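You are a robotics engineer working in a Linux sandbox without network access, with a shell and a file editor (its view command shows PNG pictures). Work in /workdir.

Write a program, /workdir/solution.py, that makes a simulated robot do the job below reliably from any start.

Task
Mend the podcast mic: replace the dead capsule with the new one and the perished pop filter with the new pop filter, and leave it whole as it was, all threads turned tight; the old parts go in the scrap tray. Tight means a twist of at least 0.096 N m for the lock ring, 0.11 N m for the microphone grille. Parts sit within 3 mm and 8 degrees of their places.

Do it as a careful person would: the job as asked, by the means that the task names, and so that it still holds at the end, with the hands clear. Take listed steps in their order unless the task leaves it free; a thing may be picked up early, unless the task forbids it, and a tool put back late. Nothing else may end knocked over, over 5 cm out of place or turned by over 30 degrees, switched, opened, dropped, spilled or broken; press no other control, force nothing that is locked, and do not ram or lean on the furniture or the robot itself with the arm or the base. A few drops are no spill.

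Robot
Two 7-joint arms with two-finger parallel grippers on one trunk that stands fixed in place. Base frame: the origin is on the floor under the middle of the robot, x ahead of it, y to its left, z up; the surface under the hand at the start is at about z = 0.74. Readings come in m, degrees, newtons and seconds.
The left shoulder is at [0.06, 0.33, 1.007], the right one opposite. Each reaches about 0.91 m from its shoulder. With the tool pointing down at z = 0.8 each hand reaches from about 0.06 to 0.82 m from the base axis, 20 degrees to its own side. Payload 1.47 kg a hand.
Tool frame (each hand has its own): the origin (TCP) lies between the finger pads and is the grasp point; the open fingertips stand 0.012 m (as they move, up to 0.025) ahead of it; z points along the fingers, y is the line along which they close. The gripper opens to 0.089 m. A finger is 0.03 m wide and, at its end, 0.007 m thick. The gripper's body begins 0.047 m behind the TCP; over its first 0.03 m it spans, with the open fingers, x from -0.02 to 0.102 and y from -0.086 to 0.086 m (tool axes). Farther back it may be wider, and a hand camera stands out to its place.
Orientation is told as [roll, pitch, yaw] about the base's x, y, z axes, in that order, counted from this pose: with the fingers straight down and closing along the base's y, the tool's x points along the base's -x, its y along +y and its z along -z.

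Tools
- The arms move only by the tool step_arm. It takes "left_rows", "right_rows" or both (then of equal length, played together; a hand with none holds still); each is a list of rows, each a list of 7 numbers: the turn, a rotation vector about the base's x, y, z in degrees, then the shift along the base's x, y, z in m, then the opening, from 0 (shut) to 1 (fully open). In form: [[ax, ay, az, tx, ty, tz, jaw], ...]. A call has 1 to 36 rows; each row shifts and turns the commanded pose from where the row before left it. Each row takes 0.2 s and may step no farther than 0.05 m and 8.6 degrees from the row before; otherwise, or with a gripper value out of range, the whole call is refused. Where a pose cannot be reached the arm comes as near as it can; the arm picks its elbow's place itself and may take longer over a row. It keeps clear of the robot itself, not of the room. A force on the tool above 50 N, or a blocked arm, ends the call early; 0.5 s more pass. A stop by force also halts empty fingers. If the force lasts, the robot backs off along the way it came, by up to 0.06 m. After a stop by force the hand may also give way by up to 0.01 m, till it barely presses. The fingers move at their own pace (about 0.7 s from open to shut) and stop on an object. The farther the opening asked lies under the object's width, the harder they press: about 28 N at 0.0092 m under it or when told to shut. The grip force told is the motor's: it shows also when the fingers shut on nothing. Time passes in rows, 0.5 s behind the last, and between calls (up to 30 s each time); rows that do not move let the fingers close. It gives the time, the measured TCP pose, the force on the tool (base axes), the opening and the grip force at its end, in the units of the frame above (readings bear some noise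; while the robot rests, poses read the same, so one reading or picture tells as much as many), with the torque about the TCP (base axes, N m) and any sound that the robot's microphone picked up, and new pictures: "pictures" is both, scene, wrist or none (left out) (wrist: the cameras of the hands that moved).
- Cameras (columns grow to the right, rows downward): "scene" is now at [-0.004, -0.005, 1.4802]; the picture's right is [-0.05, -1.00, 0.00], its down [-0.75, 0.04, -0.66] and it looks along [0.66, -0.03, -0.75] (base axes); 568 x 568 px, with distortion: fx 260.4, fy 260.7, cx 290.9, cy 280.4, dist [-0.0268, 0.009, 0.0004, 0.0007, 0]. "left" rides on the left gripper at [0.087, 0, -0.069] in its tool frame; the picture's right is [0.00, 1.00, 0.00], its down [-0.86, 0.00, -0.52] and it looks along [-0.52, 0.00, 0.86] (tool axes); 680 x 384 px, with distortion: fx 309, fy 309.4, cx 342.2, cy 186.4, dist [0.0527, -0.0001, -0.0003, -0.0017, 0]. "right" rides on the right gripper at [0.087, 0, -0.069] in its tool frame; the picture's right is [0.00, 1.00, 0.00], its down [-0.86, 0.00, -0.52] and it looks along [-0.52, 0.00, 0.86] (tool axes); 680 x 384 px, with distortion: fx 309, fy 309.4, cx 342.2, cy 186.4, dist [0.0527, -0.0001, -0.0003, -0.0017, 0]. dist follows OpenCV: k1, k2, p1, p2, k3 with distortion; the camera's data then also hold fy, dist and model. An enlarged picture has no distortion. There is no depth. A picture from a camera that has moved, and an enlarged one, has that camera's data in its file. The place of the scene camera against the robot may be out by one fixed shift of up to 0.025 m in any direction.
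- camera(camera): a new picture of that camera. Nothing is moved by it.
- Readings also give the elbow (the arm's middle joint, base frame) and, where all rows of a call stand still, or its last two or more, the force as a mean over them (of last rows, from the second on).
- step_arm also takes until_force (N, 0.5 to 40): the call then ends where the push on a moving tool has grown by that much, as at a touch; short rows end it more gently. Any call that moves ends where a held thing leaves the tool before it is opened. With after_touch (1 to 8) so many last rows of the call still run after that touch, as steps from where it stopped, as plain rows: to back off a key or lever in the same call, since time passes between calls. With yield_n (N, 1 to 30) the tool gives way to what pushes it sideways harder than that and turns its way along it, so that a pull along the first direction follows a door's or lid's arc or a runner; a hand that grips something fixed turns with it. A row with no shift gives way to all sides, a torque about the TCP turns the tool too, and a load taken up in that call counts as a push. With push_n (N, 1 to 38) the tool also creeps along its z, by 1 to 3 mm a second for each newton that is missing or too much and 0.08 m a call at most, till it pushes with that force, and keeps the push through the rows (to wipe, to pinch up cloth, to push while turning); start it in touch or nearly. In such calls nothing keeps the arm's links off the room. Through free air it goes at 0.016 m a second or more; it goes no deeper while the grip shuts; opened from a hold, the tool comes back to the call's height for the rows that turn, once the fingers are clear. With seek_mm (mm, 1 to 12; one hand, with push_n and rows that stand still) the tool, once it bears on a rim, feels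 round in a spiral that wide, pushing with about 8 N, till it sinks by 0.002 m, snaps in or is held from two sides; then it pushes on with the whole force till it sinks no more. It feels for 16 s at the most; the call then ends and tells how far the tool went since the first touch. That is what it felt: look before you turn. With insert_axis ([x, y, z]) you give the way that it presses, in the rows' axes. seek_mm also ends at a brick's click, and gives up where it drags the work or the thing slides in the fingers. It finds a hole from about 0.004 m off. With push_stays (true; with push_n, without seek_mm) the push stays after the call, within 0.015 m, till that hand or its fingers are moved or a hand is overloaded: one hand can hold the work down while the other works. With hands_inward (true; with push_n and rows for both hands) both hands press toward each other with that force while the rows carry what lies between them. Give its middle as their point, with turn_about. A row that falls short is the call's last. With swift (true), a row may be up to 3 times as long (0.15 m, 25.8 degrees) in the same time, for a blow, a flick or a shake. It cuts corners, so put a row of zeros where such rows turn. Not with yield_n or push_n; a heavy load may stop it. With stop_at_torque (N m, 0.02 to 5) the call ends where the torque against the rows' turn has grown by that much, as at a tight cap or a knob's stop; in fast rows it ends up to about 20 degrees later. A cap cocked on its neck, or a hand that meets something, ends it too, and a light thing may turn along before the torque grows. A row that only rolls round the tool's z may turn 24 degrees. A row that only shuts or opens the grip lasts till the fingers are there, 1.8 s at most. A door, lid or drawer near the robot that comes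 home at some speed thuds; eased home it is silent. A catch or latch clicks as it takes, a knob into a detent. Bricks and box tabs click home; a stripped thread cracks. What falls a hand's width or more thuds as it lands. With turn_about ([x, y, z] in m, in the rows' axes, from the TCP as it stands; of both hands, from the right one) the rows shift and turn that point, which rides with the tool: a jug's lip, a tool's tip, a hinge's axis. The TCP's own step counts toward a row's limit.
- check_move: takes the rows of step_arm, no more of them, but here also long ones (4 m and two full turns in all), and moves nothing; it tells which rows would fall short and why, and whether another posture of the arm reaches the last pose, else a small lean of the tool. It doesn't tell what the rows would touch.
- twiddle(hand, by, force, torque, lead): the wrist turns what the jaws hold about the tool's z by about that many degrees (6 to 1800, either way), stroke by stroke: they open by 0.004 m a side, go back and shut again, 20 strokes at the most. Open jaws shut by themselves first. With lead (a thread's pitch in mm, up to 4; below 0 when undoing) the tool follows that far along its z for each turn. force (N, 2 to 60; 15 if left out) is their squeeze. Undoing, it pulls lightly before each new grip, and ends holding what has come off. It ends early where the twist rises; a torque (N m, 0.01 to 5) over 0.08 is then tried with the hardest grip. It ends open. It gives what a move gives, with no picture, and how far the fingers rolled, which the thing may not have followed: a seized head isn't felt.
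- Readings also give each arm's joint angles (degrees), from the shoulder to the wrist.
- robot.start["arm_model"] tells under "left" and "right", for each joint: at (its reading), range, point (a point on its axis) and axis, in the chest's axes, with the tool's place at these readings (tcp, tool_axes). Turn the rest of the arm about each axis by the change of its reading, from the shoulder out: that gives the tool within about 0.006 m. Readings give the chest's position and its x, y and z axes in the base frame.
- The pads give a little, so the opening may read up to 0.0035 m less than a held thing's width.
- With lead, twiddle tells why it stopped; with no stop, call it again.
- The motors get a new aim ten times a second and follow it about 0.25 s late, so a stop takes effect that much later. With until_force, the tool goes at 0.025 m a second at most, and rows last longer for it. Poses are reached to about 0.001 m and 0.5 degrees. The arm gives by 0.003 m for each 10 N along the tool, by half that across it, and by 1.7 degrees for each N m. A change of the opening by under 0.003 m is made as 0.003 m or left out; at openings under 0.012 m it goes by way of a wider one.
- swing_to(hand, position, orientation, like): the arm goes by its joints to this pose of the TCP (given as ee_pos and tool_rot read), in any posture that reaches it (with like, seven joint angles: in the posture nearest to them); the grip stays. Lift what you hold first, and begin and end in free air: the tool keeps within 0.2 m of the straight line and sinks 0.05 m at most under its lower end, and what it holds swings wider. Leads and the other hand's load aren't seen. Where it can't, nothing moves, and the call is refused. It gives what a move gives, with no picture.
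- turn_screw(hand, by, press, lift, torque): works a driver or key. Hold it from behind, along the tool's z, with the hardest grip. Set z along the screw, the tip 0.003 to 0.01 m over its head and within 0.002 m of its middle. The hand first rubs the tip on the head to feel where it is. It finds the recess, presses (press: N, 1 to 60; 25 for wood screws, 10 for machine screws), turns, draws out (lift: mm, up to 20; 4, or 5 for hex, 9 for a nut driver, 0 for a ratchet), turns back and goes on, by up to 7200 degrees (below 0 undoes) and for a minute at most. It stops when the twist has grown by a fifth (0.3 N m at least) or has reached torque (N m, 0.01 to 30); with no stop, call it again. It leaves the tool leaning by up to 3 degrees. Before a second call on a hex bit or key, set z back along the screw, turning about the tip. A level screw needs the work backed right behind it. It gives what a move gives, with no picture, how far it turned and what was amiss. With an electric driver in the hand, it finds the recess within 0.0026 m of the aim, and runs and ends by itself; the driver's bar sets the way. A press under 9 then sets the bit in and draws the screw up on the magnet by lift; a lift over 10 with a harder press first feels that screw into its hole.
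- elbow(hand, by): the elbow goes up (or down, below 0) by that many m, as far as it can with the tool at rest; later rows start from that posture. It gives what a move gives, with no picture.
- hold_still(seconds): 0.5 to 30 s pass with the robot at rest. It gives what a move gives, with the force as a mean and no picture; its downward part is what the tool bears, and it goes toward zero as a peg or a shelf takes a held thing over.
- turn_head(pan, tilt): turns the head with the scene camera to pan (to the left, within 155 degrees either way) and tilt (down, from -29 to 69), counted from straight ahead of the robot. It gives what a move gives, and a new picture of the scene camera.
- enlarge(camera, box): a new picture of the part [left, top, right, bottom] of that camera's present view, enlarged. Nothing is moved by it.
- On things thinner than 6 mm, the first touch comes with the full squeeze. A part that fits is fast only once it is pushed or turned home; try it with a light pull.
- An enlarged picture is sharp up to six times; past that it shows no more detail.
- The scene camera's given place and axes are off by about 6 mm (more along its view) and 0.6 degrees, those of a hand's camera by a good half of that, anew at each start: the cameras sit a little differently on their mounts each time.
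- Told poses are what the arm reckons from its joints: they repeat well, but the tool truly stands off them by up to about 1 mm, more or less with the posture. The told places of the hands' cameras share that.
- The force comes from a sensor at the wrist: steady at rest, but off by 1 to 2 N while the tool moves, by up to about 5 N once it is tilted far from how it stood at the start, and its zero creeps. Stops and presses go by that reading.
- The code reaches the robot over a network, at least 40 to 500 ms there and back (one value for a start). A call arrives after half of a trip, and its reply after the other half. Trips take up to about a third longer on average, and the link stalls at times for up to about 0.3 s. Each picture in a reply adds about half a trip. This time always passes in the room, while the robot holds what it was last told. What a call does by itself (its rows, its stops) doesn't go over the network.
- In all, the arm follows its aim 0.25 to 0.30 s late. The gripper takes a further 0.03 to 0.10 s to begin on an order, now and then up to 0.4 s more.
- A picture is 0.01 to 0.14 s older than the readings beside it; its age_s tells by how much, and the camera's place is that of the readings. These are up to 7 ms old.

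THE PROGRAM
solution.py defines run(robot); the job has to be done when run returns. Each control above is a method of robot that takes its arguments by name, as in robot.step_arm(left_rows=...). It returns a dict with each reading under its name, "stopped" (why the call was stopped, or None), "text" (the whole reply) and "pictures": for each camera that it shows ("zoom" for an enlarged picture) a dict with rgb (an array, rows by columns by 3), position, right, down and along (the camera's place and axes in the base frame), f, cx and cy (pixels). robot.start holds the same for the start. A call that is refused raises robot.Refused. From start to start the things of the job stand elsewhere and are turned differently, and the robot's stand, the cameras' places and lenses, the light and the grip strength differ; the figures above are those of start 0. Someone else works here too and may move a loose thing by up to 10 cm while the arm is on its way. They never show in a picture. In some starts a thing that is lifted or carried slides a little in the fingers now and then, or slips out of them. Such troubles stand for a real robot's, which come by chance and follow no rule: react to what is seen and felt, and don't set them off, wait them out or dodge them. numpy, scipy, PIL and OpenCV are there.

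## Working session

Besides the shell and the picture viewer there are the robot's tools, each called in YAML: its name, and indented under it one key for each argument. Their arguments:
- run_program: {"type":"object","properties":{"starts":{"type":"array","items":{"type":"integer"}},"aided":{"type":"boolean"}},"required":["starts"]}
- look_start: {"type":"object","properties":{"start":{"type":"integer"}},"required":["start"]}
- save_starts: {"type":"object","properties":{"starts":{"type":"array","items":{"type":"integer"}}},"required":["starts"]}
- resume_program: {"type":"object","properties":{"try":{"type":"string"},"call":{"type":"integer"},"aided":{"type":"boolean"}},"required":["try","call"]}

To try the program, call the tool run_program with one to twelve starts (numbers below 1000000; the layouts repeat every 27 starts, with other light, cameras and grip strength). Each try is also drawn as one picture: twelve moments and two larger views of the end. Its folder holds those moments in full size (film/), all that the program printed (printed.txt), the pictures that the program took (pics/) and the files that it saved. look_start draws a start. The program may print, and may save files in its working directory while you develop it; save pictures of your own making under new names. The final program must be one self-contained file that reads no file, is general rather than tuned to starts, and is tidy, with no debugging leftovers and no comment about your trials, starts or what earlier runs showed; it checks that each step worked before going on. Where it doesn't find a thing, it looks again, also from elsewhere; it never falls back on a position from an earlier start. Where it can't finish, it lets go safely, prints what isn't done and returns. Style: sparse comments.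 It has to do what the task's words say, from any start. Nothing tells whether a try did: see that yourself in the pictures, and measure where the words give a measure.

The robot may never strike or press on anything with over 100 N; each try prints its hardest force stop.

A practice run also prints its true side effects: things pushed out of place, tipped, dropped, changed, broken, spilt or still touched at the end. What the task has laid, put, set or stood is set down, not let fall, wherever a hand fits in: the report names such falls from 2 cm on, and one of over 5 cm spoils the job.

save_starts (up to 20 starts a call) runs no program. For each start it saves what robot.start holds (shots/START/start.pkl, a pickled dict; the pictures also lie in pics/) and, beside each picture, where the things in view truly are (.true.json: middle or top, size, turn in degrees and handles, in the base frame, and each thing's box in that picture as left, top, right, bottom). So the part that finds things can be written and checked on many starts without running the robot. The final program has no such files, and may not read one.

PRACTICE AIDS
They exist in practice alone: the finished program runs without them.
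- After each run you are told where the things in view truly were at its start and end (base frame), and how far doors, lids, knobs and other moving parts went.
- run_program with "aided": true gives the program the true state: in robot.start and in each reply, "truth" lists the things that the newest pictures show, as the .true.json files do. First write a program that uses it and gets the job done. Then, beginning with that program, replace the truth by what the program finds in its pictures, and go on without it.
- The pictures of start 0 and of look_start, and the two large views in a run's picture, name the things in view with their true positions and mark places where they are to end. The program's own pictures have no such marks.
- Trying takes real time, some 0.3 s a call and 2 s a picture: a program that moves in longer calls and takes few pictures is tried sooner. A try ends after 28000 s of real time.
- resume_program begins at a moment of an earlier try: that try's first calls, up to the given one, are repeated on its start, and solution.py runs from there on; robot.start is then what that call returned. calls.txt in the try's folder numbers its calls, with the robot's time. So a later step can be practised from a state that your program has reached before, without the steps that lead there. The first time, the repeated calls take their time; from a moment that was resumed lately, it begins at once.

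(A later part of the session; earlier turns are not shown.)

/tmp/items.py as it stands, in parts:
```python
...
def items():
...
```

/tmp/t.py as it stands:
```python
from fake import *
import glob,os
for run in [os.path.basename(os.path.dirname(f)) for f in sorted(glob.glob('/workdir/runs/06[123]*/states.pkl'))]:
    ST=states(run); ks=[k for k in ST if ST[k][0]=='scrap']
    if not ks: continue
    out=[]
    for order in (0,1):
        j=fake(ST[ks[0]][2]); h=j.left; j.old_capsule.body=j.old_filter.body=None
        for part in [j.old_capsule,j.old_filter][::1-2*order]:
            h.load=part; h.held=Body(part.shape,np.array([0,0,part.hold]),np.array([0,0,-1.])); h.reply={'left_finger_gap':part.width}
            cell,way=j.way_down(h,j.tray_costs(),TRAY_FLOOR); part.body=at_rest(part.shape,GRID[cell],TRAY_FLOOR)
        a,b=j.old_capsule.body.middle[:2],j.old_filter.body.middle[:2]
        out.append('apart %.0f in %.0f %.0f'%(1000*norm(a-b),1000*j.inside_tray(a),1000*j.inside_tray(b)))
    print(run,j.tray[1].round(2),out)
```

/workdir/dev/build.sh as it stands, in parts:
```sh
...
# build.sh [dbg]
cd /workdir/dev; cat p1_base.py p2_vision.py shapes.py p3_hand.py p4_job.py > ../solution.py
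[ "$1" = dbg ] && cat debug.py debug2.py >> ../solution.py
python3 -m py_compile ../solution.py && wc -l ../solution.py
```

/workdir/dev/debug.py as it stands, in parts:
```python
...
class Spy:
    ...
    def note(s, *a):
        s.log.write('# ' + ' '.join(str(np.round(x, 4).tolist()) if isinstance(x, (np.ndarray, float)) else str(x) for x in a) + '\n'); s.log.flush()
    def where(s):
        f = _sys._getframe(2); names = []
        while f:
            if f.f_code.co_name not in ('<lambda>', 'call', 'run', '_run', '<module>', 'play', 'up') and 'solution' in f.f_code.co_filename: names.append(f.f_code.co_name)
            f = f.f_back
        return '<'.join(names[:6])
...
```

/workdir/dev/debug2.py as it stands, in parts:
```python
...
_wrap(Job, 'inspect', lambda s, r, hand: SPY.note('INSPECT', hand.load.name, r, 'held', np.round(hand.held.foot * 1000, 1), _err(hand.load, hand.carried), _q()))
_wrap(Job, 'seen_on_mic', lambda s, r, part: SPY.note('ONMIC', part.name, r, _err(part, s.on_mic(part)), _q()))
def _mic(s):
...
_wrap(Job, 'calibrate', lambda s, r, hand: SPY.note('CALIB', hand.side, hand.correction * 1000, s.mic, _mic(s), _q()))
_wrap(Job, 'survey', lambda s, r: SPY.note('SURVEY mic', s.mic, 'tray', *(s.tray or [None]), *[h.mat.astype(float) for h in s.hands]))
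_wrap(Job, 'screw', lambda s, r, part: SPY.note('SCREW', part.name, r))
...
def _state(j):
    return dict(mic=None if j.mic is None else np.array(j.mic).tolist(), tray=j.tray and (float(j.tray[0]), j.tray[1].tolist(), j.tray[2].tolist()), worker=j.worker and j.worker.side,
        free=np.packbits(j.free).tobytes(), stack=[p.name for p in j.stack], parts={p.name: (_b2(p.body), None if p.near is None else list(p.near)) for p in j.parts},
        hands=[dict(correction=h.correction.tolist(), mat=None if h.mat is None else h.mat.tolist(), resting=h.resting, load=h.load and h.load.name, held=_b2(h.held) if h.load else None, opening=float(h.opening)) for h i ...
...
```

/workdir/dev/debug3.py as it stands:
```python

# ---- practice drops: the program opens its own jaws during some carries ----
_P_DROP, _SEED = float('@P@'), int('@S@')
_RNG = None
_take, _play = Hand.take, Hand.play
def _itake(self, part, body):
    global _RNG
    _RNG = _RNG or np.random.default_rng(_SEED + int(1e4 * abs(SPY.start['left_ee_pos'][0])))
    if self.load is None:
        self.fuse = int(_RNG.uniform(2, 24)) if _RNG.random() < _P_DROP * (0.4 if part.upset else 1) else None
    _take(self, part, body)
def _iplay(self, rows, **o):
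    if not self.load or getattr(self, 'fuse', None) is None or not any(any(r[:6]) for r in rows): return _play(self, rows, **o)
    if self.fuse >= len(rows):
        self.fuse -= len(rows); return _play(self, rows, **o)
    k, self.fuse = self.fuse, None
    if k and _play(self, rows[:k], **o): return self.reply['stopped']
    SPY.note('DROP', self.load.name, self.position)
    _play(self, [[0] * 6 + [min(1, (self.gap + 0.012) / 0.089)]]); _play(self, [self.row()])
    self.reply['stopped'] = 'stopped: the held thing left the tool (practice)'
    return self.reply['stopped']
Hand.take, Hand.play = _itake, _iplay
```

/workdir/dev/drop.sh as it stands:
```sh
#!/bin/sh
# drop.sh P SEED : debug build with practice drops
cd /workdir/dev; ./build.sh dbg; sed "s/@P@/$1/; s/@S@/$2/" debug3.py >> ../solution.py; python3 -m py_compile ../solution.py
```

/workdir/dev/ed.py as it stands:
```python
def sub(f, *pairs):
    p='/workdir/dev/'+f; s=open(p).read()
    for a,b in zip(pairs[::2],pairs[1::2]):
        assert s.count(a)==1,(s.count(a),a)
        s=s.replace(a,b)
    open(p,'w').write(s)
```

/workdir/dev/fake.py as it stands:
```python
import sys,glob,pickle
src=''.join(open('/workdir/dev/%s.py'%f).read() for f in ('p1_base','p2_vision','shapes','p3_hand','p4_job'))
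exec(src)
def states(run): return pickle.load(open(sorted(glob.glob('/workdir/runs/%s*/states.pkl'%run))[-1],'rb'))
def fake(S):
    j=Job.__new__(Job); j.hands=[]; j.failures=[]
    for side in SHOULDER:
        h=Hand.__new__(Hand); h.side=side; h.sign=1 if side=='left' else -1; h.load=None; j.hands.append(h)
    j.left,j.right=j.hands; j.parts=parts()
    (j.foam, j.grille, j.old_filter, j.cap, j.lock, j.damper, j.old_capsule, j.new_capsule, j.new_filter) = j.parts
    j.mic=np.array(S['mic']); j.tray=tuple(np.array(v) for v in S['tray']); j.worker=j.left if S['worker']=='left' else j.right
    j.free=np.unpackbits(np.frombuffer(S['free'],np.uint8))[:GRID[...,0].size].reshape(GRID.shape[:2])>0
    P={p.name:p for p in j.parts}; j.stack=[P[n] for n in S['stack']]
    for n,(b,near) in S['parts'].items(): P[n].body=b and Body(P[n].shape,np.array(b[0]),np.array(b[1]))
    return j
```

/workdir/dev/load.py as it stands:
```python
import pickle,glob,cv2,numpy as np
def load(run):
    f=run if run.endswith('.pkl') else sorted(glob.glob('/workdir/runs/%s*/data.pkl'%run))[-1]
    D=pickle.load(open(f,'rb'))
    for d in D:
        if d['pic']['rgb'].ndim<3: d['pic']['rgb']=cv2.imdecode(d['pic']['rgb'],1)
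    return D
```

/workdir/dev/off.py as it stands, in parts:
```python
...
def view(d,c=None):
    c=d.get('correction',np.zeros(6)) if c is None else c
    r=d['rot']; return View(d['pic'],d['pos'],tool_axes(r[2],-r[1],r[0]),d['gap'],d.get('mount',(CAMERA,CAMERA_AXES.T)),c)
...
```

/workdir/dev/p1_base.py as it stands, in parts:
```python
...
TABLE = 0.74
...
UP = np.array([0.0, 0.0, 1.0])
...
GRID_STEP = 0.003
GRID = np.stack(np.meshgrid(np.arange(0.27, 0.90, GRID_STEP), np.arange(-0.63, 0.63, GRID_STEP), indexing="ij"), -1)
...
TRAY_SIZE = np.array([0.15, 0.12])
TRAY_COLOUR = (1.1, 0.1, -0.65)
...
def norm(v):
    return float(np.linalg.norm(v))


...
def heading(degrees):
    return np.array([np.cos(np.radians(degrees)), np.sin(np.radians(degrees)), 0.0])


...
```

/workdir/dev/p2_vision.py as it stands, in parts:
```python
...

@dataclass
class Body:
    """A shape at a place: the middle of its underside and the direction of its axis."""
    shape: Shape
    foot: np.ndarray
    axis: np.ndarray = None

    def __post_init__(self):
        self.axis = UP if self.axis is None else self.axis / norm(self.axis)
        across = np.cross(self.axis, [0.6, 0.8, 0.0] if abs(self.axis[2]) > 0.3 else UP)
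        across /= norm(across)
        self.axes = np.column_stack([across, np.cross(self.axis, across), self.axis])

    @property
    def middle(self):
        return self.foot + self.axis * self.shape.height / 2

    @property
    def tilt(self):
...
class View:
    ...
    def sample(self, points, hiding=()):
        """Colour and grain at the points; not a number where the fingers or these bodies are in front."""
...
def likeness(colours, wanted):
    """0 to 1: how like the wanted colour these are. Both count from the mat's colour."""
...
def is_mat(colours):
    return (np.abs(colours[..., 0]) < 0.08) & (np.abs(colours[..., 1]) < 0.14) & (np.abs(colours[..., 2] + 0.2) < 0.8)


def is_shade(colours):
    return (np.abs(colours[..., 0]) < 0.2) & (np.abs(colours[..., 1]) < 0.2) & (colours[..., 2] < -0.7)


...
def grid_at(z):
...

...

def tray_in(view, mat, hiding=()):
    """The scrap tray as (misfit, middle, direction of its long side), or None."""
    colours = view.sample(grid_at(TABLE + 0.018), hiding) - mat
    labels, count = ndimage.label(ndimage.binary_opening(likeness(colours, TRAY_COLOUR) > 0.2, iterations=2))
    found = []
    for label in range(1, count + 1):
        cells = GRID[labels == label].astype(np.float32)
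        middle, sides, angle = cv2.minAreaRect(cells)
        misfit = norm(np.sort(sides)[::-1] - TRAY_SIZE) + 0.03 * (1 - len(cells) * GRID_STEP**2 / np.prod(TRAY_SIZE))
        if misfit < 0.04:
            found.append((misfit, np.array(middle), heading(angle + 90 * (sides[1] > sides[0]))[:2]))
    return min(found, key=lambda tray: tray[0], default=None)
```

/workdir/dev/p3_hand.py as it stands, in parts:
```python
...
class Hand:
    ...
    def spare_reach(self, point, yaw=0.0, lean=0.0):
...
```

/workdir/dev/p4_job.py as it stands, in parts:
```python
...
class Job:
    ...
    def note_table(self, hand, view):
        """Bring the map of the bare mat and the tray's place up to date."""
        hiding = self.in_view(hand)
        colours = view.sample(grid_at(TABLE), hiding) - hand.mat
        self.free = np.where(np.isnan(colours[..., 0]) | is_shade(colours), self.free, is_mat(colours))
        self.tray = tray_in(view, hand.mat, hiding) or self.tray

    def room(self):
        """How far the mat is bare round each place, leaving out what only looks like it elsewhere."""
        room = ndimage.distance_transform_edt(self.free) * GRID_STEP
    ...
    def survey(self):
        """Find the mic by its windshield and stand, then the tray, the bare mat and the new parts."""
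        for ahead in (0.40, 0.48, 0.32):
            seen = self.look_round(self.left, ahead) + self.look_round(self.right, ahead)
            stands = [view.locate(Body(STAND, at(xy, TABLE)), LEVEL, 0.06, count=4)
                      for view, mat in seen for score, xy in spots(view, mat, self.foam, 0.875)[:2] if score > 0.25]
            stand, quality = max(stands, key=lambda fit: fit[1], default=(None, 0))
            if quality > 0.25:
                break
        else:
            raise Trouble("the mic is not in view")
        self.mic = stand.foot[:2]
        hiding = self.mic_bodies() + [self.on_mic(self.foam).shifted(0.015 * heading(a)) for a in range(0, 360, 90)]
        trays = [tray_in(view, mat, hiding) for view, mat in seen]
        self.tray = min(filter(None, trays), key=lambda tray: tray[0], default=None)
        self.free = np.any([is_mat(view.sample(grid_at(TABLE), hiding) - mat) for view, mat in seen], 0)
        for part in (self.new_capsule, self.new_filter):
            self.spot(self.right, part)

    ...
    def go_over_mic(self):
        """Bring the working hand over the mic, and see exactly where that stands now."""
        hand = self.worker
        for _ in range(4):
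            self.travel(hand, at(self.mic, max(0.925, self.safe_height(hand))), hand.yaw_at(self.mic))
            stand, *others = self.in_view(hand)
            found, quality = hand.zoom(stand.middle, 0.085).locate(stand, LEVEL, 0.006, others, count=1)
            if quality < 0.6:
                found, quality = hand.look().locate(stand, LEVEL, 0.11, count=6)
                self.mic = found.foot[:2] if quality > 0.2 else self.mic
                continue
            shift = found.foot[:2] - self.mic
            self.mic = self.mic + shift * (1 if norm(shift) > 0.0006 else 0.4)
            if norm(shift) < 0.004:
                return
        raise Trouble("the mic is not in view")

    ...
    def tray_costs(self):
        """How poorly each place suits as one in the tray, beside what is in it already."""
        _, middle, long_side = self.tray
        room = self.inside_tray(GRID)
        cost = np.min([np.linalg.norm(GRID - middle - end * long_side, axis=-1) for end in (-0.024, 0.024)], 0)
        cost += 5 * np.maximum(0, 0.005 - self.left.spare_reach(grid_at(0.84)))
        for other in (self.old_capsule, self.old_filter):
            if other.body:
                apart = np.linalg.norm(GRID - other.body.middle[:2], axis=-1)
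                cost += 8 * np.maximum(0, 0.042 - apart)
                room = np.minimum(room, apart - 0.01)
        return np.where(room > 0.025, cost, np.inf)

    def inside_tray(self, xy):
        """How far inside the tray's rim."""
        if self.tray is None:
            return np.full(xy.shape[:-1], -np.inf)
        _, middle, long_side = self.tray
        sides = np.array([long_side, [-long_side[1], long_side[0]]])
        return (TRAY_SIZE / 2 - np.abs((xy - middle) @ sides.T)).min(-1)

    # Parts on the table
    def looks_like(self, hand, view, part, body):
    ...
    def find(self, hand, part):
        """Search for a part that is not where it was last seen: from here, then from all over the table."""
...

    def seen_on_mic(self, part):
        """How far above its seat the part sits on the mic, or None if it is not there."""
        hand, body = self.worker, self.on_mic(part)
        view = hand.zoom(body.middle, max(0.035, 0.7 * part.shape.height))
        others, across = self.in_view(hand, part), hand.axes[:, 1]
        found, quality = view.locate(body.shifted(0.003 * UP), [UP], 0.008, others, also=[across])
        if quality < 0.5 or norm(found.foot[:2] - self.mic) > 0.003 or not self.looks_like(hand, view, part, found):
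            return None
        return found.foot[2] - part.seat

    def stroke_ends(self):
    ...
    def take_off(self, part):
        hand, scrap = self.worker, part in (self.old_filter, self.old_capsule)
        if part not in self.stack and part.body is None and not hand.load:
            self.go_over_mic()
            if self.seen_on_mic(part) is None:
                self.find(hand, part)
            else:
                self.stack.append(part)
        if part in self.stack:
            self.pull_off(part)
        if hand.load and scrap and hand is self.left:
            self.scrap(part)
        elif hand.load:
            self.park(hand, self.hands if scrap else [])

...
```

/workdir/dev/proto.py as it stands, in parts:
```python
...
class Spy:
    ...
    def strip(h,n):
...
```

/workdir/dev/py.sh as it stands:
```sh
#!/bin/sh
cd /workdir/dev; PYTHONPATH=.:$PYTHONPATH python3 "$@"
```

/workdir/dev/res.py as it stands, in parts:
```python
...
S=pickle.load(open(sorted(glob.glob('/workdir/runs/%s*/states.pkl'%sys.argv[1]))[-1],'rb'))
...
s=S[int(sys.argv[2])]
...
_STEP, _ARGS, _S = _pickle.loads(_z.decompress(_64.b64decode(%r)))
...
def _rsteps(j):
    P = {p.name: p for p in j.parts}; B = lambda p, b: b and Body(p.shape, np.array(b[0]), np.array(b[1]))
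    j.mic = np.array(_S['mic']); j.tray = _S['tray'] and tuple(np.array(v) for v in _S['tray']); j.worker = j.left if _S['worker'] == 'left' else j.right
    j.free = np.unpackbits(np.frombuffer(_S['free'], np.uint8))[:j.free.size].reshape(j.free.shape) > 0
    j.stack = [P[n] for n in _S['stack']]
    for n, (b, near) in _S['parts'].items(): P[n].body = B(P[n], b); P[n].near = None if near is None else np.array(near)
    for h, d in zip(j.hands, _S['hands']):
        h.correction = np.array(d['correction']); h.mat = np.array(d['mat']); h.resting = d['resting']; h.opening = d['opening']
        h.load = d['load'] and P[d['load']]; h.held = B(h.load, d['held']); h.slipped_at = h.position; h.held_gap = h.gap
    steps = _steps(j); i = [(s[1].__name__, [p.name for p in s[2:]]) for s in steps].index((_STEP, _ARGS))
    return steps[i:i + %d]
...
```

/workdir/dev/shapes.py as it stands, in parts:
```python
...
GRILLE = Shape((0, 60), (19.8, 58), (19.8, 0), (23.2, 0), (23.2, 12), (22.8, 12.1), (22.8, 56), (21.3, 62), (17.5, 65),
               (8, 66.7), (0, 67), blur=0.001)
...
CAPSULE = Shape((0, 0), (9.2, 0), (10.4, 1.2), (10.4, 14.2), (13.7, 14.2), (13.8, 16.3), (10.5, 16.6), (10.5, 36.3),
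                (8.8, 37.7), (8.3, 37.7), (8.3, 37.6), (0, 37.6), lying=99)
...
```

```bash
cd /workdir; grep -h "^# ONMIC" runs/0[56]*/log.txt runs/04[89]*/log.txt | sed -E 's/^# ONMIC ([a-z ]+) (None|-?[0-9.e-]+) .* q([0-9.]+) d[^|]*(\| col\[([^]]*)\])?.*/\1;\2;\3;\5/' | python3 -c "
import sys,collections,numpy as np
np.set_printoptions(precision=2,suppress=True,linewidth=200)
D=collections.defaultdict(list)
for l in sys.stdin:
    p=l.strip().split(';')
    if len(p)<4: continue
    D[p[0]].append((float(p[2]),p[1],p[3]))
for k,v in D.items():
    v.sort(); print(k,len(v)); 
    for x in v[:3]: print('   ',x)
    c=np.array([eval(x[2]) for x in v if x[2]]); print('   bright',np.percentile(c[:,2],[0,10,50,100]))
"
```

```text
new capsule 23
    (0.76, '0.0008', '0.2, -0.27, -0.47, 0.03')
    (0.79, '0.0013', '0.18, -0.29, -0.56, 0.03')
    (0.82, '0.0015', '0.19, -0.32, -0.37, 0.03')
   bright [-0.81 -0.62 -0.5  -0.33]
damping ring 25
    (0.67, '0.0023', '-0.47, -0.46, -1.19, 0.05')
    (0.73, '0.0015', '-0.5, -0.42, -0.65, 0.04')
    (0.83, '0.0024', '-0.42, -0.42, -0.72, 0.05')
   bright [-1.29 -1.06 -0.8  -0.6 ]
lock ring 20
    (0.55, '-0.0017', '0.09, -0.01, -0.32, 0.05')
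    (0.82, '-0.0002', '0.16, -0.07, -0.73, 0.03')
    (0.84, '-0.0004', '0.08, 0.0, -0.19, 0.09')
   bright [-0.73 -0.57 -0.42 -0.11]
resonator cap 20
    (0.54, '0.0038', '0.14, -0.0, -1.36, 0.07')
    (0.82, '0.0008', '0.11, 0.01, 0.21, 0.07')
    (0.82, '0.0013', '0.12, 0.01, -0.09, 0.05')
   bright [-1.36 -0.34 -0.05  0.21]
new pop filter 19
    (0.6, '-0.0001', '-0.39, 0.47, -0.58, 0.01')
    (0.76, '0.0015', '-0.4, 0.49, -0.37, 0.01')
    (0.76, '0.0022', '-0.4, 0.49, -0.72, 0.01')
   bright [-0.75 -0.72 -0.57 -0.37]
grille 20
    (0.72, '0.0021', '0.09, 0.01, -0.28, 0.17')
    (0.74, '-0.0', '0.09, 0.02, -0.37, 0.21')
    (0.74, '-0.0003', '0.1, 0.02, -0.4, 0.2')
   bright [-0.67 -0.56 -0.45 -0.24]
foam windshield 25
    (0.43, 'None', '')
    (0.48, 'None', '')
    (0.64, '-0.0006', '0.34, -1.13, -0.53, 0.03')
   bright [-0.75 -0.71 -0.59 -0.29]
perished pop filter 2
    (0.36, 'None', '')
    (0.98, '-0.0', '0.32, -0.27, -0.84, 0.01')
   bright [-0.84 -0.84 -0.84 -0.84]
```

```bash
cd /workdir/dev; cat > /tmp/tr2.py <<'EOF'
from off import *
import pickle
def tray2(red, free):
    labels, count = ndimage.label(ndimage.binary_opening(red, iterations=2))
    found = []
    for label in range(1, count + 1):
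        patch = labels == label
        middle, sides, angle = cv2.minAreaRect(GRID[patch].astype(np.float32))
        around = np.abs(ndimage.distance_transform_edt(~ndimage.binary_fill_holes(patch)) * GRID_STEP - 0.025) < 0.01
        misfit = norm(np.sort(sides)[::-1] - TRAY_SIZE)
        if misfit<.06: found.append((misfit, np.array(middle), heading(angle + 90 * (sides[1] > sides[0]))[:2], free[around].mean(), patch.sum()*GRID_STEP**2/np.prod(sides)))
    return found
rows=[]
for f in sorted(glob.glob('/workdir/runs/0[456][0-9]*/data.pkl')):
    run=f.split('/')[3]
    if run<'048': continue
    D=pickle.load(open(f,'rb')); mats={}
    for d in D:
        if d.get('mat') is not None: mats[d['side']]=d['mat']
    T=None
    for d in D:
        t=d.get('all',{}).get('scrap tray')
        if t: T=np.array(t['centre'][:2])
    L=[(i,d) for i,d in enumerate(D) if d['tag'].startswith('look') and d['side'] in mats and 'mount' in d]
    if T is None or not L or 'look_round' not in L[0][1]['tag']: continue
    L=L[2:4]+L[:2]+L[4:]
    red=np.zeros(GRID.shape[:2],bool); free=red.copy(); out=[]
    for n,(i,d) in enumerate(L):
        d['pic']['rgb']=cv2.imdecode(d['pic']['rgb'],1)
        d['correction']=d['correction'][:5]
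        v=view(d); mat=mats[d['side']]
        hide=[Body(GRILLE if d['gap']>.04 else CAPSULE,d['pos']-.045*UP)] if 'set_down' in d['tag'] else []
        c=v.sample(grid_at(TABLE),hide)-mat
        free=free|is_mat(c) if n<4 else np.where(np.isnan(c[...,0])|is_shade(c),free,is_mat(c))
        c=v.sample(grid_at(TABLE+.018),hide)-mat
        red=np.where(c[...,2]>-1.3,likeness(c,TRAY_COLOUR)>.2,red)
        if n>=3:
            F=tray2(red,free)
            for t in F: rows.append((norm(t[1]-T),t[0],t[3],t[4]))
            e=[(norm(t[1]-T),t[0]) for t in F if norm(t[1]-T)<.06]
            out.append('%.0f/%.0f'%(e[0][0]*1e3,e[0][1]*1e3) if e else '-')
    print(run,' '.join(out[:22]))
A=np.array(rows)
for name,k in (('true',A[:,0]<.06),('false',A[:,0]>=.06)):
    print(name,k.sum()); print(np.percentile(A[k]*1000,[0,2,10,50,90,98,100],axis=0).round())
EOF
time ./py.sh /tmp/tr2.py
```

```text
048_start0 2/22 2/22 2/22 21/32 29/32 26/22 26/25 26/35 28/39 29/38 31/42 27/40 27/40 27/40 27/40 29/36 3/7 2/6 2/6 2/6 2/6
048_start2 15/13 15/13 15/13 11/7 11/7 9/9 10/11 11/13 9/11 10/11 10/11 10/7 8/9 7/15 5/20 5/20 8/15 5/20 5/17 5/15 7/16 6/9
048_start3 6/9 6/9 6/9 2/12 1/15 3/11 1/6 0/5 2/9 3/8 2/16 2/15 2/18 2/18 6/36 7/34
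048_start4 4/17 4/17 4/17 13/20 16/30 15/11 15/11 15/11 15/11 15/28 12/28 12/28 13/28 14/38 18/29 19/24 19/24 19/24 19/24 13/35 3/26 10/33
048_start5 2/7 2/7 2/7 2/31 2/31 2/31 4/34 6/22 4/33 6/22 6/22 3/10 3/10 6/22 6/20 1/6 1/28 2/30
048_start6 9/15 9/15 9/15 2/10 3/20 2/5 2/5 5/16 1/21 1/21 1/21
049_start10 8/17 8/17 8/17 6/22 4/19 2/8 1/6 1/24 6/34 3/32 5/18 1/7 3/6 3/6 8/21
049_start11 6/21 6/21 6/21 6/21 7/28 6/28 6/28 6/28 8/31 2/19 5/11 4/7 2/15 4/19 2/9
049_start12 4/9 4/9 4/9 5/26 8/27 8/27 8/27 10/31 8/27 12/36 13/38 13/38 18/31 17/15 1/6 1/6 2/6 1/13 1/13 1/13 11/11 11/11
049_start6 10/15 10/15 10/15 9/17 19/31 17/11 16/24 16/24 17/17 14/22 19/17 20/17 8/39 8/39 8/39 8/40 8/40 1/35
049_start7 2/14 2/14 2/14 2/14 3/15 3/27 8/23 6/20 0/12 0/12 2/8 2/6
049_start8 1/23 8/35 10/38 11/36 5/25 4/26 1/19 1/19 4/30 5/27 1/17 3/12 2/12 3/12
049_start9 6/19 5/36 5/36 7/31 7/31 3/35 3/23 3/19 3/19 2/17 1/7 1/6 1/6
061_start12 4/9 4/9 4/9 2/17 2/23 2/23 5/15 2/25 5/16 7/18 1/6 1/6
061_start13 6/21 6/21 6/21 3/12 3/12 4/12 4/20 4/20 4/20 4/15 2/6 2/6
061_start14 1/21 1/21 1/21 5/18 4/21 6/14 5/13 6/20 6/18 6/18 3/14 3/14 3/12 1/29
061_start15 6/19 9/16 9/16 6/12 3/11 1/5 4/17 1/12 3/17 1/9 1/9 0/9 0/9 0/9 0/9 3/15 3/15 0/9
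062_start15 7/19 9/16 9/16 7/15 2/9 2/6 5/19 1/12 2/20 1/11 1/11 3/30
062_start16 2/9 2/9 2/9 1/9 5/19 4/23 4/23 4/23 4/23 3/28 4/11 3/11 1/16
062_start17 4/24 10/29 10/29 8/26 4/22 3/26 5/17 5/17 5/17 1/14 1/6 1/5
062_start18 3/14 7/20 7/20
062_start19 2/12 2/12 2/12 2/12 1/8 1/12 2/12 2/12 2/35 3/30 3/30 3/30 3/30 3/30 3/30 3/30
063_start17 5/23 10/27 10/27 6/23 5/21 3/25 4/17 4/17 4/17 2/25 3/21 2/7 2/6
063_start18 4/14 4/14 4/16 6/15 6/15 6/14 6/14 6/14 1/17 1/16 1/16 1/5 2/5
063_start19 3/13 3/13 3/13 3/13 2/8 0/13 0/13 2/10 2/10 1/35 1/35 6/15 6/16
064_start1 1/10 1/10 1/10 2/13 0/18 2/13 5/19
064_start6 9/15 9/15 9/15 9/15 9/15 2/6 3/9 11/57 8/53 7/49 7/49 3/47 6/21 6/21 3/28 1/9 3/14 8/25 8/25 7/29 2/8 4/13
064_start9 5/19 5/33 5/33 7/21 7/21 4/25 3/29 1/12 1/12 1/12 1/12 2/16 2/16 2/16 2/16 4/22 1/14 5/18 5/18 5/18 4/23 1/13
true 474
[[   0.    5.  558.  667.]
 [   0.    6.  610.  731.]
 [   1.    9.  717.  810.]
 [   4.   17.  874.  920.]
 [  12.   31.  987.  973.]
 [  26.   40. 1000.  983.]
 [  31.   57. 1000.  989.]]
false 25
[[313.  47. 502. 589.]
 [330.  47. 513. 615.]
 [349.  48. 537. 651.]
 [368.  55. 544. 764.]
 [373.  58. 566. 776.]
 [374.  58. 670. 776.]
 [374.  58. 765. 777.]]
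real	0m44.476s
user	0m45.104s
sys	0m0.691s
```

```bash
cd /workdir/dev; cat > /tmp/e.py <<'EOF'
from ed import sub
sub('p2_vision.py',
'''    """The scrap tray as (misfit, middle, direction of its long side), or None."""
''','''    """The scrap tray, a red oblong with mat all round it, as (doubt, middle, direction of its long side); or None."""
''',
'''        cells = GRID[labels == label].astype(np.float32)
        middle, sides, angle = cv2.minAreaRect(cells)
        misfit = norm(np.sort(sides)[::-1] - TRAY_SIZE) + 0.03 * (1 - len(cells) * GRID_STEP**2 / np.prod(TRAY_SIZE))
        if misfit < 0.04:
            found.append((misfit, np.array(middle), heading(angle + 90 * (sides[1] > sides[0]))[:2]))
''','''        red = GRID[labels == label].astype(np.float32)
        middle, sides, angle = cv2.minAreaRect(red)
        misfit = norm(np.sort(sides)[::-1] - TRAY_SIZE) + 0.03 * (1 - len(red) * GRID_STEP**2 / np.prod(sides).clip(1e-6))
        if misfit > 0.045:
            continue
        beyond = (np.abs((GRID - middle) @ np.array([heading(angle), heading(angle + 90)])[:, :2].T) - np.divide(sides, 2))
        around = colours[(np.abs(beyond.max(-1) - 0.02) < 0.008) & ~np.isnan(colours[..., 0])]
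        if np.sum(is_mat(around) | is_shade(around)) > 0.7 * len(around):
            slant = norm(view.eye[:2] - middle) / (view.eye[2] - TABLE)
            found.append((misfit + 0.015 * slant, np.array(middle), heading(angle + 90 * (sides[1] > sides[0]))[:2]))
''')
sub('p4_job.py',
'''        self.tray = tray_in(view, hand.mat, hiding) or self.tray
''','''        tray = tray_in(view, hand.mat, hiding)
        if tray and (self.tray is None or tray[0] < self.tray[0] + 0.6 * max(0, norm(tray[1] - self.tray[1]) - 0.01)):
            self.tray = tray
''')
EOF
./py.sh /tmp/e.py; cat > /tmp/tr2.py <<'EOF'
from off import *
import pickle
for f in sorted(glob.glob('/workdir/runs/0[456][0-9]*/data.pkl')):
    run=f.split('/')[3]
    if run<'048': continue
    D=pickle.load(open(f,'rb')); mats={}
    for d in D:
        if d.get('mat') is not None: mats[d['side']]=d['mat']
    T=None
    for d in D:
        t=d.get('all',{}).get('scrap tray')
        if t: T=np.array(t['centre'][:2])
    L=[(i,d) for i,d in enumerate(D) if d['tag'].startswith('look') and d['side'] in mats and 'mount' in d]
    if T is None or not L or 'look_round' not in L[0][1]['tag']: continue
    out=[]; cur=None
    for n,(i,d) in enumerate(L):
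        d['pic']['rgb']=cv2.imdecode(d['pic']['rgb'],1)
        d['correction']=d['correction'][:5]
        v=view(d); mat=mats[d['side']]
        hide=[Body(GRILLE if d['gap']>.04 else CAPSULE,d['pos']-.045*UP)] if 'set_down' in d['tag'] else []
        t=tray_in(v,mat,hide)
        if t:
            new=cur is None or t[0]<cur[0]+(n>3)*.6*max(0,norm(t[1]-cur[1])-.01)
            if new: cur=t
            out.append('%s%.0f/%.0f'%('*'*new,norm(t[1]-T)*1e3,t[0]*1e3))
        if n==3: out.append('|')
    print(run,' '.join(out[:22]))
EOF
./py.sh /tmp/tr2.py
```

```text
Traceback (most recent call last):
  File "/tmp/tr2.py", line 25, in <module>
    out.append('%s%.0f/%.0f'%('*'*new,norm(t[1]-T)*1e3,t[0]*1e3))
                              ~~~^~~~
TypeError: can't multiply sequence by non-int of type 'numpy.bool'
```

```bash
cd /workdir/dev; sed -i "s/'\*'\*new/'*'*int(new)/" /tmp/tr2.py; ./py.sh /tmp/tr2.py
```

```text
048_start0 *4/35 | 29/55 *27/42 27/49 29/71 29/67 34/71 *3/15 2/16 3/17
048_start2 *19/44 *15/27 53/68 | *9/27 *10/24 11/36 8/24 3/34 27/49 3/40 29/49 9/25 4/59 7/38 27/56 44/57 26/62
048_start3 *3/19 *6/19 22/44 | 2/21 15/39 *1/12 *0/12 2/20 12/27
048_start4 *6/34 *4/31 | 11/41 *16/21 *16/14 27/35 *17/15 *17/14 16/15 3/54 14/53
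048_start5 *4/20 *2/18 29/41 | 26/38 2/24 2/26 2/27 *1/13 2/15 30/52 32/55
048_start6 *9/30 | *2/16 5/33 1/51 6/20
049_start10 *8/44 *8/32 *24/27 | *16/37 *2/18 *1/11 2/47 24/44 1/28 1/16
049_start11 *4/35 5/40 3/59 | 17/64 *2/17 8/22 1/22
049_start12 *6/23 *4/21 23/35 | 14/36 32/69 15/44 17/30 *1/11 1/12 4/12 1/33 16/40 12/31 14/50 13/47 3/38 3/40
049_start6 *10/30 | *18/17 14/30 *20/15 *22/22
049_start7 *4/27 2/29 15/50 | 3/56 6/27 12/33 *1/14 2/16
049_start8 *3/38 35/43 | *34/45 *36/44 38/60 36/60 *23/42 *5/17 *4/14 8/26
049_start9 *6/32 41/59 | 2/38 *3/24 *6/14 7/37
061_start12 *6/23 *4/21 24/35 | 1/41 10/38 *1/13 1/15
061_start13 *4/33 4/45 14/63 | *3/25 *7/20 4/39
061_start14 *6/35 2/45 4/53 | 16/46 *2/20 *2/13 1/32 3/17 2/57
061_start15 *6/39 7/43 | *1/12 1/28 4/14
062_start15 *6/37 7/43 | *1/11 1/27 2/14
062_start16 *4/22 *2/21 9/42 | *1/20 2/35 *3/13 6/25 2/38
062_start17 *5/38 | 6/48 *2/30 *4/19 13/38
062_start18 *2/19 3/28 5/32 |
062_start19 *3/23 2/24 14/59 | 9/39 2/25
063_start17 *4/38 | 10/41 *2/31 *1/18 2/35
063_start18 *2/18 4/29 5/32 | 1/34 *1/14 11/24
063_start19 *3/23 3/24 15/55 | 11/41 *1/18 *1/14
064_start1 *3/28 *1/20 | 3/26 *3/15
064_start6 *9/30 | *2/19 8/36 7/23 6/40 1/22 7/42 2/21 5/42 1/21 5/40 1/21 4/40 1/22
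064_start9 *5/31 40/59 | *2/26 2/29 2/35 1/35 2/35 1/36 2/35
```

```bash
cd /workdir/dev; cat > /tmp/e.py <<'EOF'
from ed import sub
sub('p2_vision.py',
'''        red = GRID[labels == label].astype(np.float32)
        middle, sides, angle = cv2.minAreaRect(red)
        misfit = norm(np.sort(sides)[::-1] - TRAY_SIZE) + 0.03 * (1 - len(red) * GRID_STEP**2 / np.prod(sides).clip(1e-6))
        if misfit > 0.045:
            continue
        beyond = (np.abs((GRID - middle) @ np.array([heading(angle), heading(angle + 90)])[:, :2].T) - np.divide(sides, 2))
        around = colours[(np.abs(beyond.max(-1) - 0.02) < 0.008) & ~np.isnan(colours[..., 0])]
        if np.sum(is_mat(around) | is_shade(around)) > 0.7 * len(around):
            slant = norm(view.eye[:2] - middle) / (view.eye[2] - TABLE)
            found.append((misfit + 0.015 * slant, np.array(middle), heading(angle + 90 * (sides[1] > sides[0]))[:2]))
    return min(found, key=lambda tray: tray[0], default=None)
''','''        red = GRID[labels == label].astype(np.float32)
        middle, sides, angle = cv2.minAreaRect(red)
        misfit = norm(np.sort(sides)[::-1] - TRAY_SIZE) + 0.03 * (1 - len(red) * GRID_STEP**2 / np.prod(sides))
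        slant = norm(view.eye[:2] - middle) / (view.eye[2] - TABLE)
        tray = Tray(np.array(middle), heading(angle + 90 * (sides[1] > sides[0]))[:2], misfit + 0.015 * slant)
        around = colours[(np.abs(tray.inside(GRID) + 0.022) < 0.008) & ~np.isnan(colours[..., 0])]
        if misfit < 0.045 and np.sum(is_mat(around) | is_shade(around)) > 0.7 * len(around):
            found.append(tray)
    return min(found, key=lambda tray: tray.doubt, default=None)
''',
'''def tray_in(view, mat, hiding=()):
    """The scrap tray, a red oblong with mat all round it, as (doubt, middle, direction of its long side); or None."""
''','''@dataclass
class Tray:
    middle: np.ndarray
    long_side: np.ndarray
    doubt: float  # grows with the misfit and the slant of the view

    def inside(self, xy):
        """How far inside its rim."""
        sides = np.array([self.long_side, [-self.long_side[1], self.long_side[0]]])
        return (TRAY_SIZE / 2 - np.abs((xy - self.middle) @ sides.T)).min(-1)

    def outdates(self, other):
        return other is None or self.doubt < other.doubt + 0.6 * max(0, norm(self.middle - other.middle) - 0.01)


def tray_in(view, mat, hiding=()):
    """The scrap tray, a red oblong with mat all round it; or None."""
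''')
sub('p4_job.py',
'''        if tray and (self.tray is None or tray[0] < self.tray[0] + 0.6 * max(0, norm(tray[1] - self.tray[1]) - 0.01)):
''','''        if tray and tray.outdates(self.tray):
''',
'''key=lambda tray: tray[0], default=None)''','''key=lambda tray: tray.doubt, default=None)''',
'''        _, middle, long_side = self.tray
        room = self.inside_tray(GRID)
        cost = np.min([np.linalg.norm(GRID - middle - end * long_side, axis=-1) for end in (-0.024, 0.024)], 0)
        cost += 5 * np.maximum(0, 0.005 - self.left.spare_reach(grid_at(0.84)))
''','''        tray, room = self.tray, self.inside_tray(GRID)
        cost = np.min([np.linalg.norm(GRID - tray.middle - end * tray.long_side, axis=-1) for end in (-0.024, 0.024)], 0)
        cost += 3 * np.maximum(0, 0.045 - room) + 5 * np.maximum(0, 0.005 - self.left.spare_reach(grid_at(0.84)))
''',
'''        """How far inside the tray's rim."""
        if self.tray is None:
            return np.full(xy.shape[:-1], -np.inf)
        _, middle, long_side = self.tray
        sides = np.array([long_side, [-long_side[1], long_side[0]]])
        return (TRAY_SIZE / 2 - np.abs((xy - middle) @ sides.T)).min(-1)
''','''        return self.tray.inside(xy) if self.tray else np.full(xy.shape[:-1], -np.inf)
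''',
'''    def seen_on_mic(self, part):
''','''    def seen_on_mic(self, part, least=0.5):
''',
'''        if quality < 0.5 or norm(found.foot[:2] - self.mic) > 0.003 or not self.looks_like(hand, view, part, found):
            return None
        return found.foot[2] - part.seat
''','''        if quality < least or norm(found.foot[:2] - self.mic) > 0.003 or not self.looks_like(hand, view, part, found):
            return None
        return found.foot[2] - part.seat

    def trace(self, part):
        """Account for a part that has gone missing. One that was lost over the mic may be back on it."""
        if part.body or part in self.stack or any(hand.load is part for hand in self.hands):
            return
        over_mic = part.near is not None and norm(part.near - self.mic) < 0.04
        if over_mic:
            self.stack.append(part)
            self.go_over_mic()
            if self.seen_on_mic(part, 0.65) is not None:
                return
            self.stack.pop()
        try:
            self.find(self.worker, part)
        except Trouble:
            if not over_mic:
                raise
            self.stack.append(part)
''',
'''        if part not in self.stack and part.body is None and not hand.load:
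            self.go_over_mic()
            if self.seen_on_mic(part) is None:
                self.find(hand, part)
            else:
                self.stack.append(part)
''','''        self.trace(part)
''',
'''        hand = self.worker
        if part in self.stack:
            self.take_off(part)
''','''        hand = self.worker
        self.trace(part)
        if part in self.stack:
            self.take_off(part)
''')
sub('debug2.py',
"*(s.tray or [None])","s.tray",
"tray=j.tray and (float(j.tray[0]), j.tray[1].tolist(), j.tray[2].tolist())","tray=j.tray and (float(j.tray.doubt), j.tray.middle.tolist(), j.tray.long_side.tolist())",
"lambda s, r, part: SPY.note('ONMIC'","lambda s, r, part, *a: SPY.note('ONMIC'")
sub('res.py',"j.tray = _S['tray'] and tuple(np.array(v) for v in _S['tray'])","j.tray = _S['tray'] and Tray(np.array(_S['tray'][1]), np.array(_S['tray'][2]), _S['tray'][0])")
sub('fake.py',"j.tray=tuple(np.array(v) for v in S['tray'])","j.tray=Tray(np.array(S['tray'][1]),np.array(S['tray'][2]),S['tray'][0])")
EOF
./py.sh /tmp/e.py; sed -i 's/t\[0\]/t.doubt/g; s/t\[1\]/t.middle/g; s/cur\[0\]/cur.doubt/g; s/cur\[1\]/cur.middle/g' /tmp/tr2.py; ./py.sh /tmp/tr2.py 2>&1 | tail -16; ./py.sh /tmp/t.py | tail -3; ./drop.sh 0.3 1
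```

```text
049_start9 *6/32 41/59 | 2/38 *3/24 *6/14 7/37
061_start12 *6/23 *4/21 24/35 | 1/41 10/38 *1/13 1/15
061_start13 *4/33 4/45 14/63 | *3/25 *7/20 4/39
061_start14 *6/35 2/45 4/53 | 16/46 *2/20 *2/13 1/32 3/17 *368/74 *2/57
061_start15 *6/39 7/43 | *1/12 1/28 4/14
062_start15 *6/37 7/43 | *1/11 1/27 2/14
062_start16 *4/22 *2/21 9/42 | *1/20 2/35 *3/13 6/25 2/38
062_start17 *5/38 | 6/48 *2/30 *4/19 13/38
062_start18 *2/19 3/28 5/32 |
062_start19 *3/23 2/24 14/59 | 9/39 2/25
063_start17 *4/38 | 10/41 *2/31 *1/18 2/35
063_start18 *2/18 4/29 5/32 | 1/34 *1/14 11/24
063_start19 *3/23 3/24 15/55 | 11/41 *1/18 *1/14
064_start1 *3/28 *1/20 | 3/26 *3/15
064_start6 *9/30 | *2/19 8/36 7/23 6/40 1/22 7/42 2/21 5/42 1/21 5/40 1/21 4/40 1/22
064_start9 *5/31 40/59 | *2/26 2/29 2/35 1/35 2/35 1/36 2/35
1599 ../solution.pyTraceback (most recent call last):
  File "/tmp/t.py", line 14, in <module>
    print(run,j.tray[1].round(2),out)
              ~~~~~~^^^
TypeError: 'Tray' object is not subscriptable
```

```bash
cd /workdir/dev; cat > /tmp/e.py <<'EOF'
from ed import sub
sub('p2_vision.py',
"GRID_STEP**2 / np.prod(sides))","GRID_STEP**2 / np.prod(TRAY_SIZE))",
'''        return other is None or self.doubt < other.doubt + 0.6 * max(0, norm(self.middle - other.middle) - 0.01)
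''','''        """Whether this sighting is the better one, or shows that the tray was moved."""
        moved = norm(self.middle - other.middle)
        return self.doubt < other.doubt + 0.6 * (moved - 0.01) * (0.01 < moved < 0.14)
''')
sub('p4_job.py',"if tray and tray.outdates(self.tray):","if tray and (self.tray is None or tray.outdates(self.tray)):")
EOF
./py.sh /tmp/e.py; sed -i 's/new=cur is None or .*/new=cur is None or t.outdates(cur)/' /tmp/tr2.py; ./py.sh /tmp/tr2.py 2>&1 | grep -E "[0-9]{3}/|start14"; sed -i 's/j.tray\[1\]/j.tray.middle/' /tmp/t.py; ./py.sh /tmp/t.py | tail -3; sed -i 's/^Hand.take, Hand.play = _itake, _iplay/Hand.take, Hand.play = _itake, _iplay/' debug3.py; ./drop.sh 0.3 1
```

```text
061_start14 *6/29 2/41 4/49 | 16/51 *2/18 *2/11 1/36 3/16 368/75 2/51
063_start17 [0.72 0.17] ['apart 49 in 50 51', 'apart 49 in 51 50']
063_start18 [0.53 0.15] ['apart 48 in 52 50', 'apart 48 in 50 52']
063_start19 [0.54 0.28] ['apart 47 in 51 51', 'apart 47 in 51 51']
1601 ../solution.py
```

```bash
cd /workdir/dev; cat > /tmp/e.py <<'EOF'
from ed import sub
sub('p2_vision.py',"if misfit < 0.045 and np.sum(","if tray.doubt < 0.06 and np.sum(")
EOF
./py.sh /tmp/e.py && ./drop.sh 0.3 1
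```

```text
1601 ../solution.py
```

run_program:
  starts: [1,6,9]
  aided: true

```text
start 1: the program ran to its end; ended at 1057 s after 583 calls; force stops 0; side effects: none; picture: runs/065_start1/film.png
truly, at the start (base frame, m): podcast mic middle [0.619, 0.098, 0.795], turned -51.0 degrees; new capsule middle [0.586, -0.088, 0.765], turned -32.0 degrees; new pop filter middle [0.535, -0.211, 0.755], turned 72.0 degrees; foam windshield middle [0.619, 0.098, 0.875], turned -51.0 degrees; microphone grille middle [0.619, 0.098, 0.86], turned -51.0 degrees; scrap top [0.531, 0.336, 0.744], turned -70.0 degrees; spares board middle [0.559, -0.231, 0.745], turned -89.0 degrees; scrap tray middle [0.531, 0.336, 0.752], turned -70.0 degrees
truly, at the end (base frame, m): podcast mic middle [0.618, 0.097, 0.795], turned -48.0 degrees; foam windshield middle [0.618, 0.097, 0.875], turned -60.0 degrees; microphone grille middle [0.618, 0.097, 0.86], turned 137.0 degrees; dead capsule middle [0.54, 0.315, 0.763], turned 115.0 degrees; perished pop filter middle [0.526, 0.359, 0.753], turned 43.0 degrees; scrap top [0.533, 0.336, 0.744], turned -70.0 degrees; scrap tray middle [0.533, 0.336, 0.752], turned -70.0 degrees; spares board middle [0.559, -0.231, 0.745], turned -89.0 degrees
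Trouble: the resonator cap slipped out of the fingers
Trouble: the lock ring slipped out of the fingers
Trouble: the damping ring slipped out of the fingers
Trouble: the dead capsule slipped out of the fingers
Trouble: the damping ring slipped out of the fingers
Trouble: the new pop filter slipped out of the fingers
Trouble: the foam windshield does not go onto the mic
Trouble: the foam windshield slipped out of the fingers
Trouble: the foam windshield does not go onto the mic
Trouble: the foam windshield slipped out of the fingers
The mic is mended.
t 1056 calls 584 cpu 59

start 6: the program ran to its end; ended at 1222 s after 613 calls; force stops 0; side effects: none; picture: runs/065_start6/film.png
truly, at the start (base frame, m): podcast mic middle [0.637, 0.098, 0.795], turned -100.0 degrees; new capsule middle [0.755, -0.024, 0.759], turned 152.0 degrees; new pop filter middle [0.77, -0.167, 0.755], turned -121.0 degrees; foam windshield middle [0.637, 0.098, 0.875], turned -100.0 degrees; microphone grille middle [0.637, 0.098, 0.86], turned -100.0 degrees; scrap top [0.666, 0.359, 0.744], turned -107.0 degrees; spares board middle [0.732, -0.195, 0.745], turned -99.0 degrees; scrap tray middle [0.666, 0.359, 0.752], turned -107.0 degrees
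truly, at the end (base frame, m): podcast mic middle [0.637, 0.097, 0.795], turned -64.0 degrees; foam windshield middle [0.637, 0.097, 0.875], turned -40.0 degrees; microphone grille middle [0.637, 0.097, 0.86], turned 137.0 degrees; dead capsule middle [0.676, 0.385, 0.763], turned -62.0 degrees; perished pop filter middle [0.652, 0.336, 0.753], turned -48.0 degrees; scrap top [0.666, 0.359, 0.744], turned -107.0 degrees; scrap tray middle [0.666, 0.359, 0.752], turned -107.0 degrees
Trouble: the damping ring slipped out of the fingers
Trouble: the damping ring slipped out of the fingers
Trouble: the new pop filter does not go onto the mic
Trouble: the grille slipped out of the fingers
Trouble: the foam windshield slipped out of the fingers
The mic is mended.
t 1221 calls 614 cpu 65

start 9: the program ran to its end; ended at 1331 s after 764 calls; force stops 0; side effects: none; picture: runs/065_start9/film.png
truly, at the start (base frame, m): podcast mic middle [0.574, -0.108, 0.795], turned -65.0 degrees; new capsule middle [0.698, -0.253, 0.765], turned -45.0 degrees; new pop filter middle [0.656, -0.349, 0.755], turned -149.0 degrees; foam windshield middle [0.574, -0.108, 0.875], turned -65.0 degrees; microphone grille middle [0.574, -0.108, 0.86], turned -65.0 degrees; scrap top [0.655, 0.189, 0.744], turned -74.0 degrees; spares board middle [0.648, -0.383, 0.745], turned -83.0 degrees; scrap tray middle [0.655, 0.189, 0.752], turned -74.0 degrees
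truly, at the end (base frame, m): podcast mic middle [0.574, -0.108, 0.795], turned -65.0 degrees; new capsule middle [0.574, -0.107, 0.855], turned -29.0 degrees; foam windshield middle [0.685, 0.085, 0.769], turned 119.0 degrees; lock ring middle [0.574, -0.108, 0.854], turned -158.0 degrees; microphone grille middle [0.574, -0.108, 0.86], turned 103.0 degrees; dead capsule middle [0.664, 0.166, 0.763], turned -30.0 degrees; perished pop filter middle [0.651, 0.211, 0.753], turned 41.0 degrees; scrap top [0.655, 0.19, 0.744], turned -74.0 degrees; spares board middle [0.648, -0.383, 0.745], turned -83.0 degrees; red tour t-shirt middle [0.65, 0.601, 0.781], its own corners (two of the hem, then the upper outer ends) [[0.514, 0.645, 0.742], [0.65, 0.619, 0.741], [0.564, 0.524, 0.743], [0.58, 0.679, 0.741]], the middle of its top edge [0.789, 0.592, 0.749], 13% lying open; scrap tray middle [0.655, 0.19, 0.752], turned -74.0 degrees
Trouble: the perished pop filter slipped out of the fingers
Trouble: the dead capsule slipped out of the fingers
Trouble: the new capsule slipped out of the fingers
Trouble: the new capsule slipped out of the fingers
Trouble: the new capsule slipped out of the fingers
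Trouble: the foam windshield slipped out of the fingers
Trouble: the foam windshield does not go onto the mic
Trouble: the foam windshield slipped out of the fingers
Trouble: the foam windshield slipped out of the fingers
Trouble: the foam windshield slipped out of the fingers
Trouble: the foam windshield slipped out of the fingers
Trouble: the foam windshield slipped out of the fingers
Not done: fit the foam windshield
t 1331 calls 765 cpu 169
```

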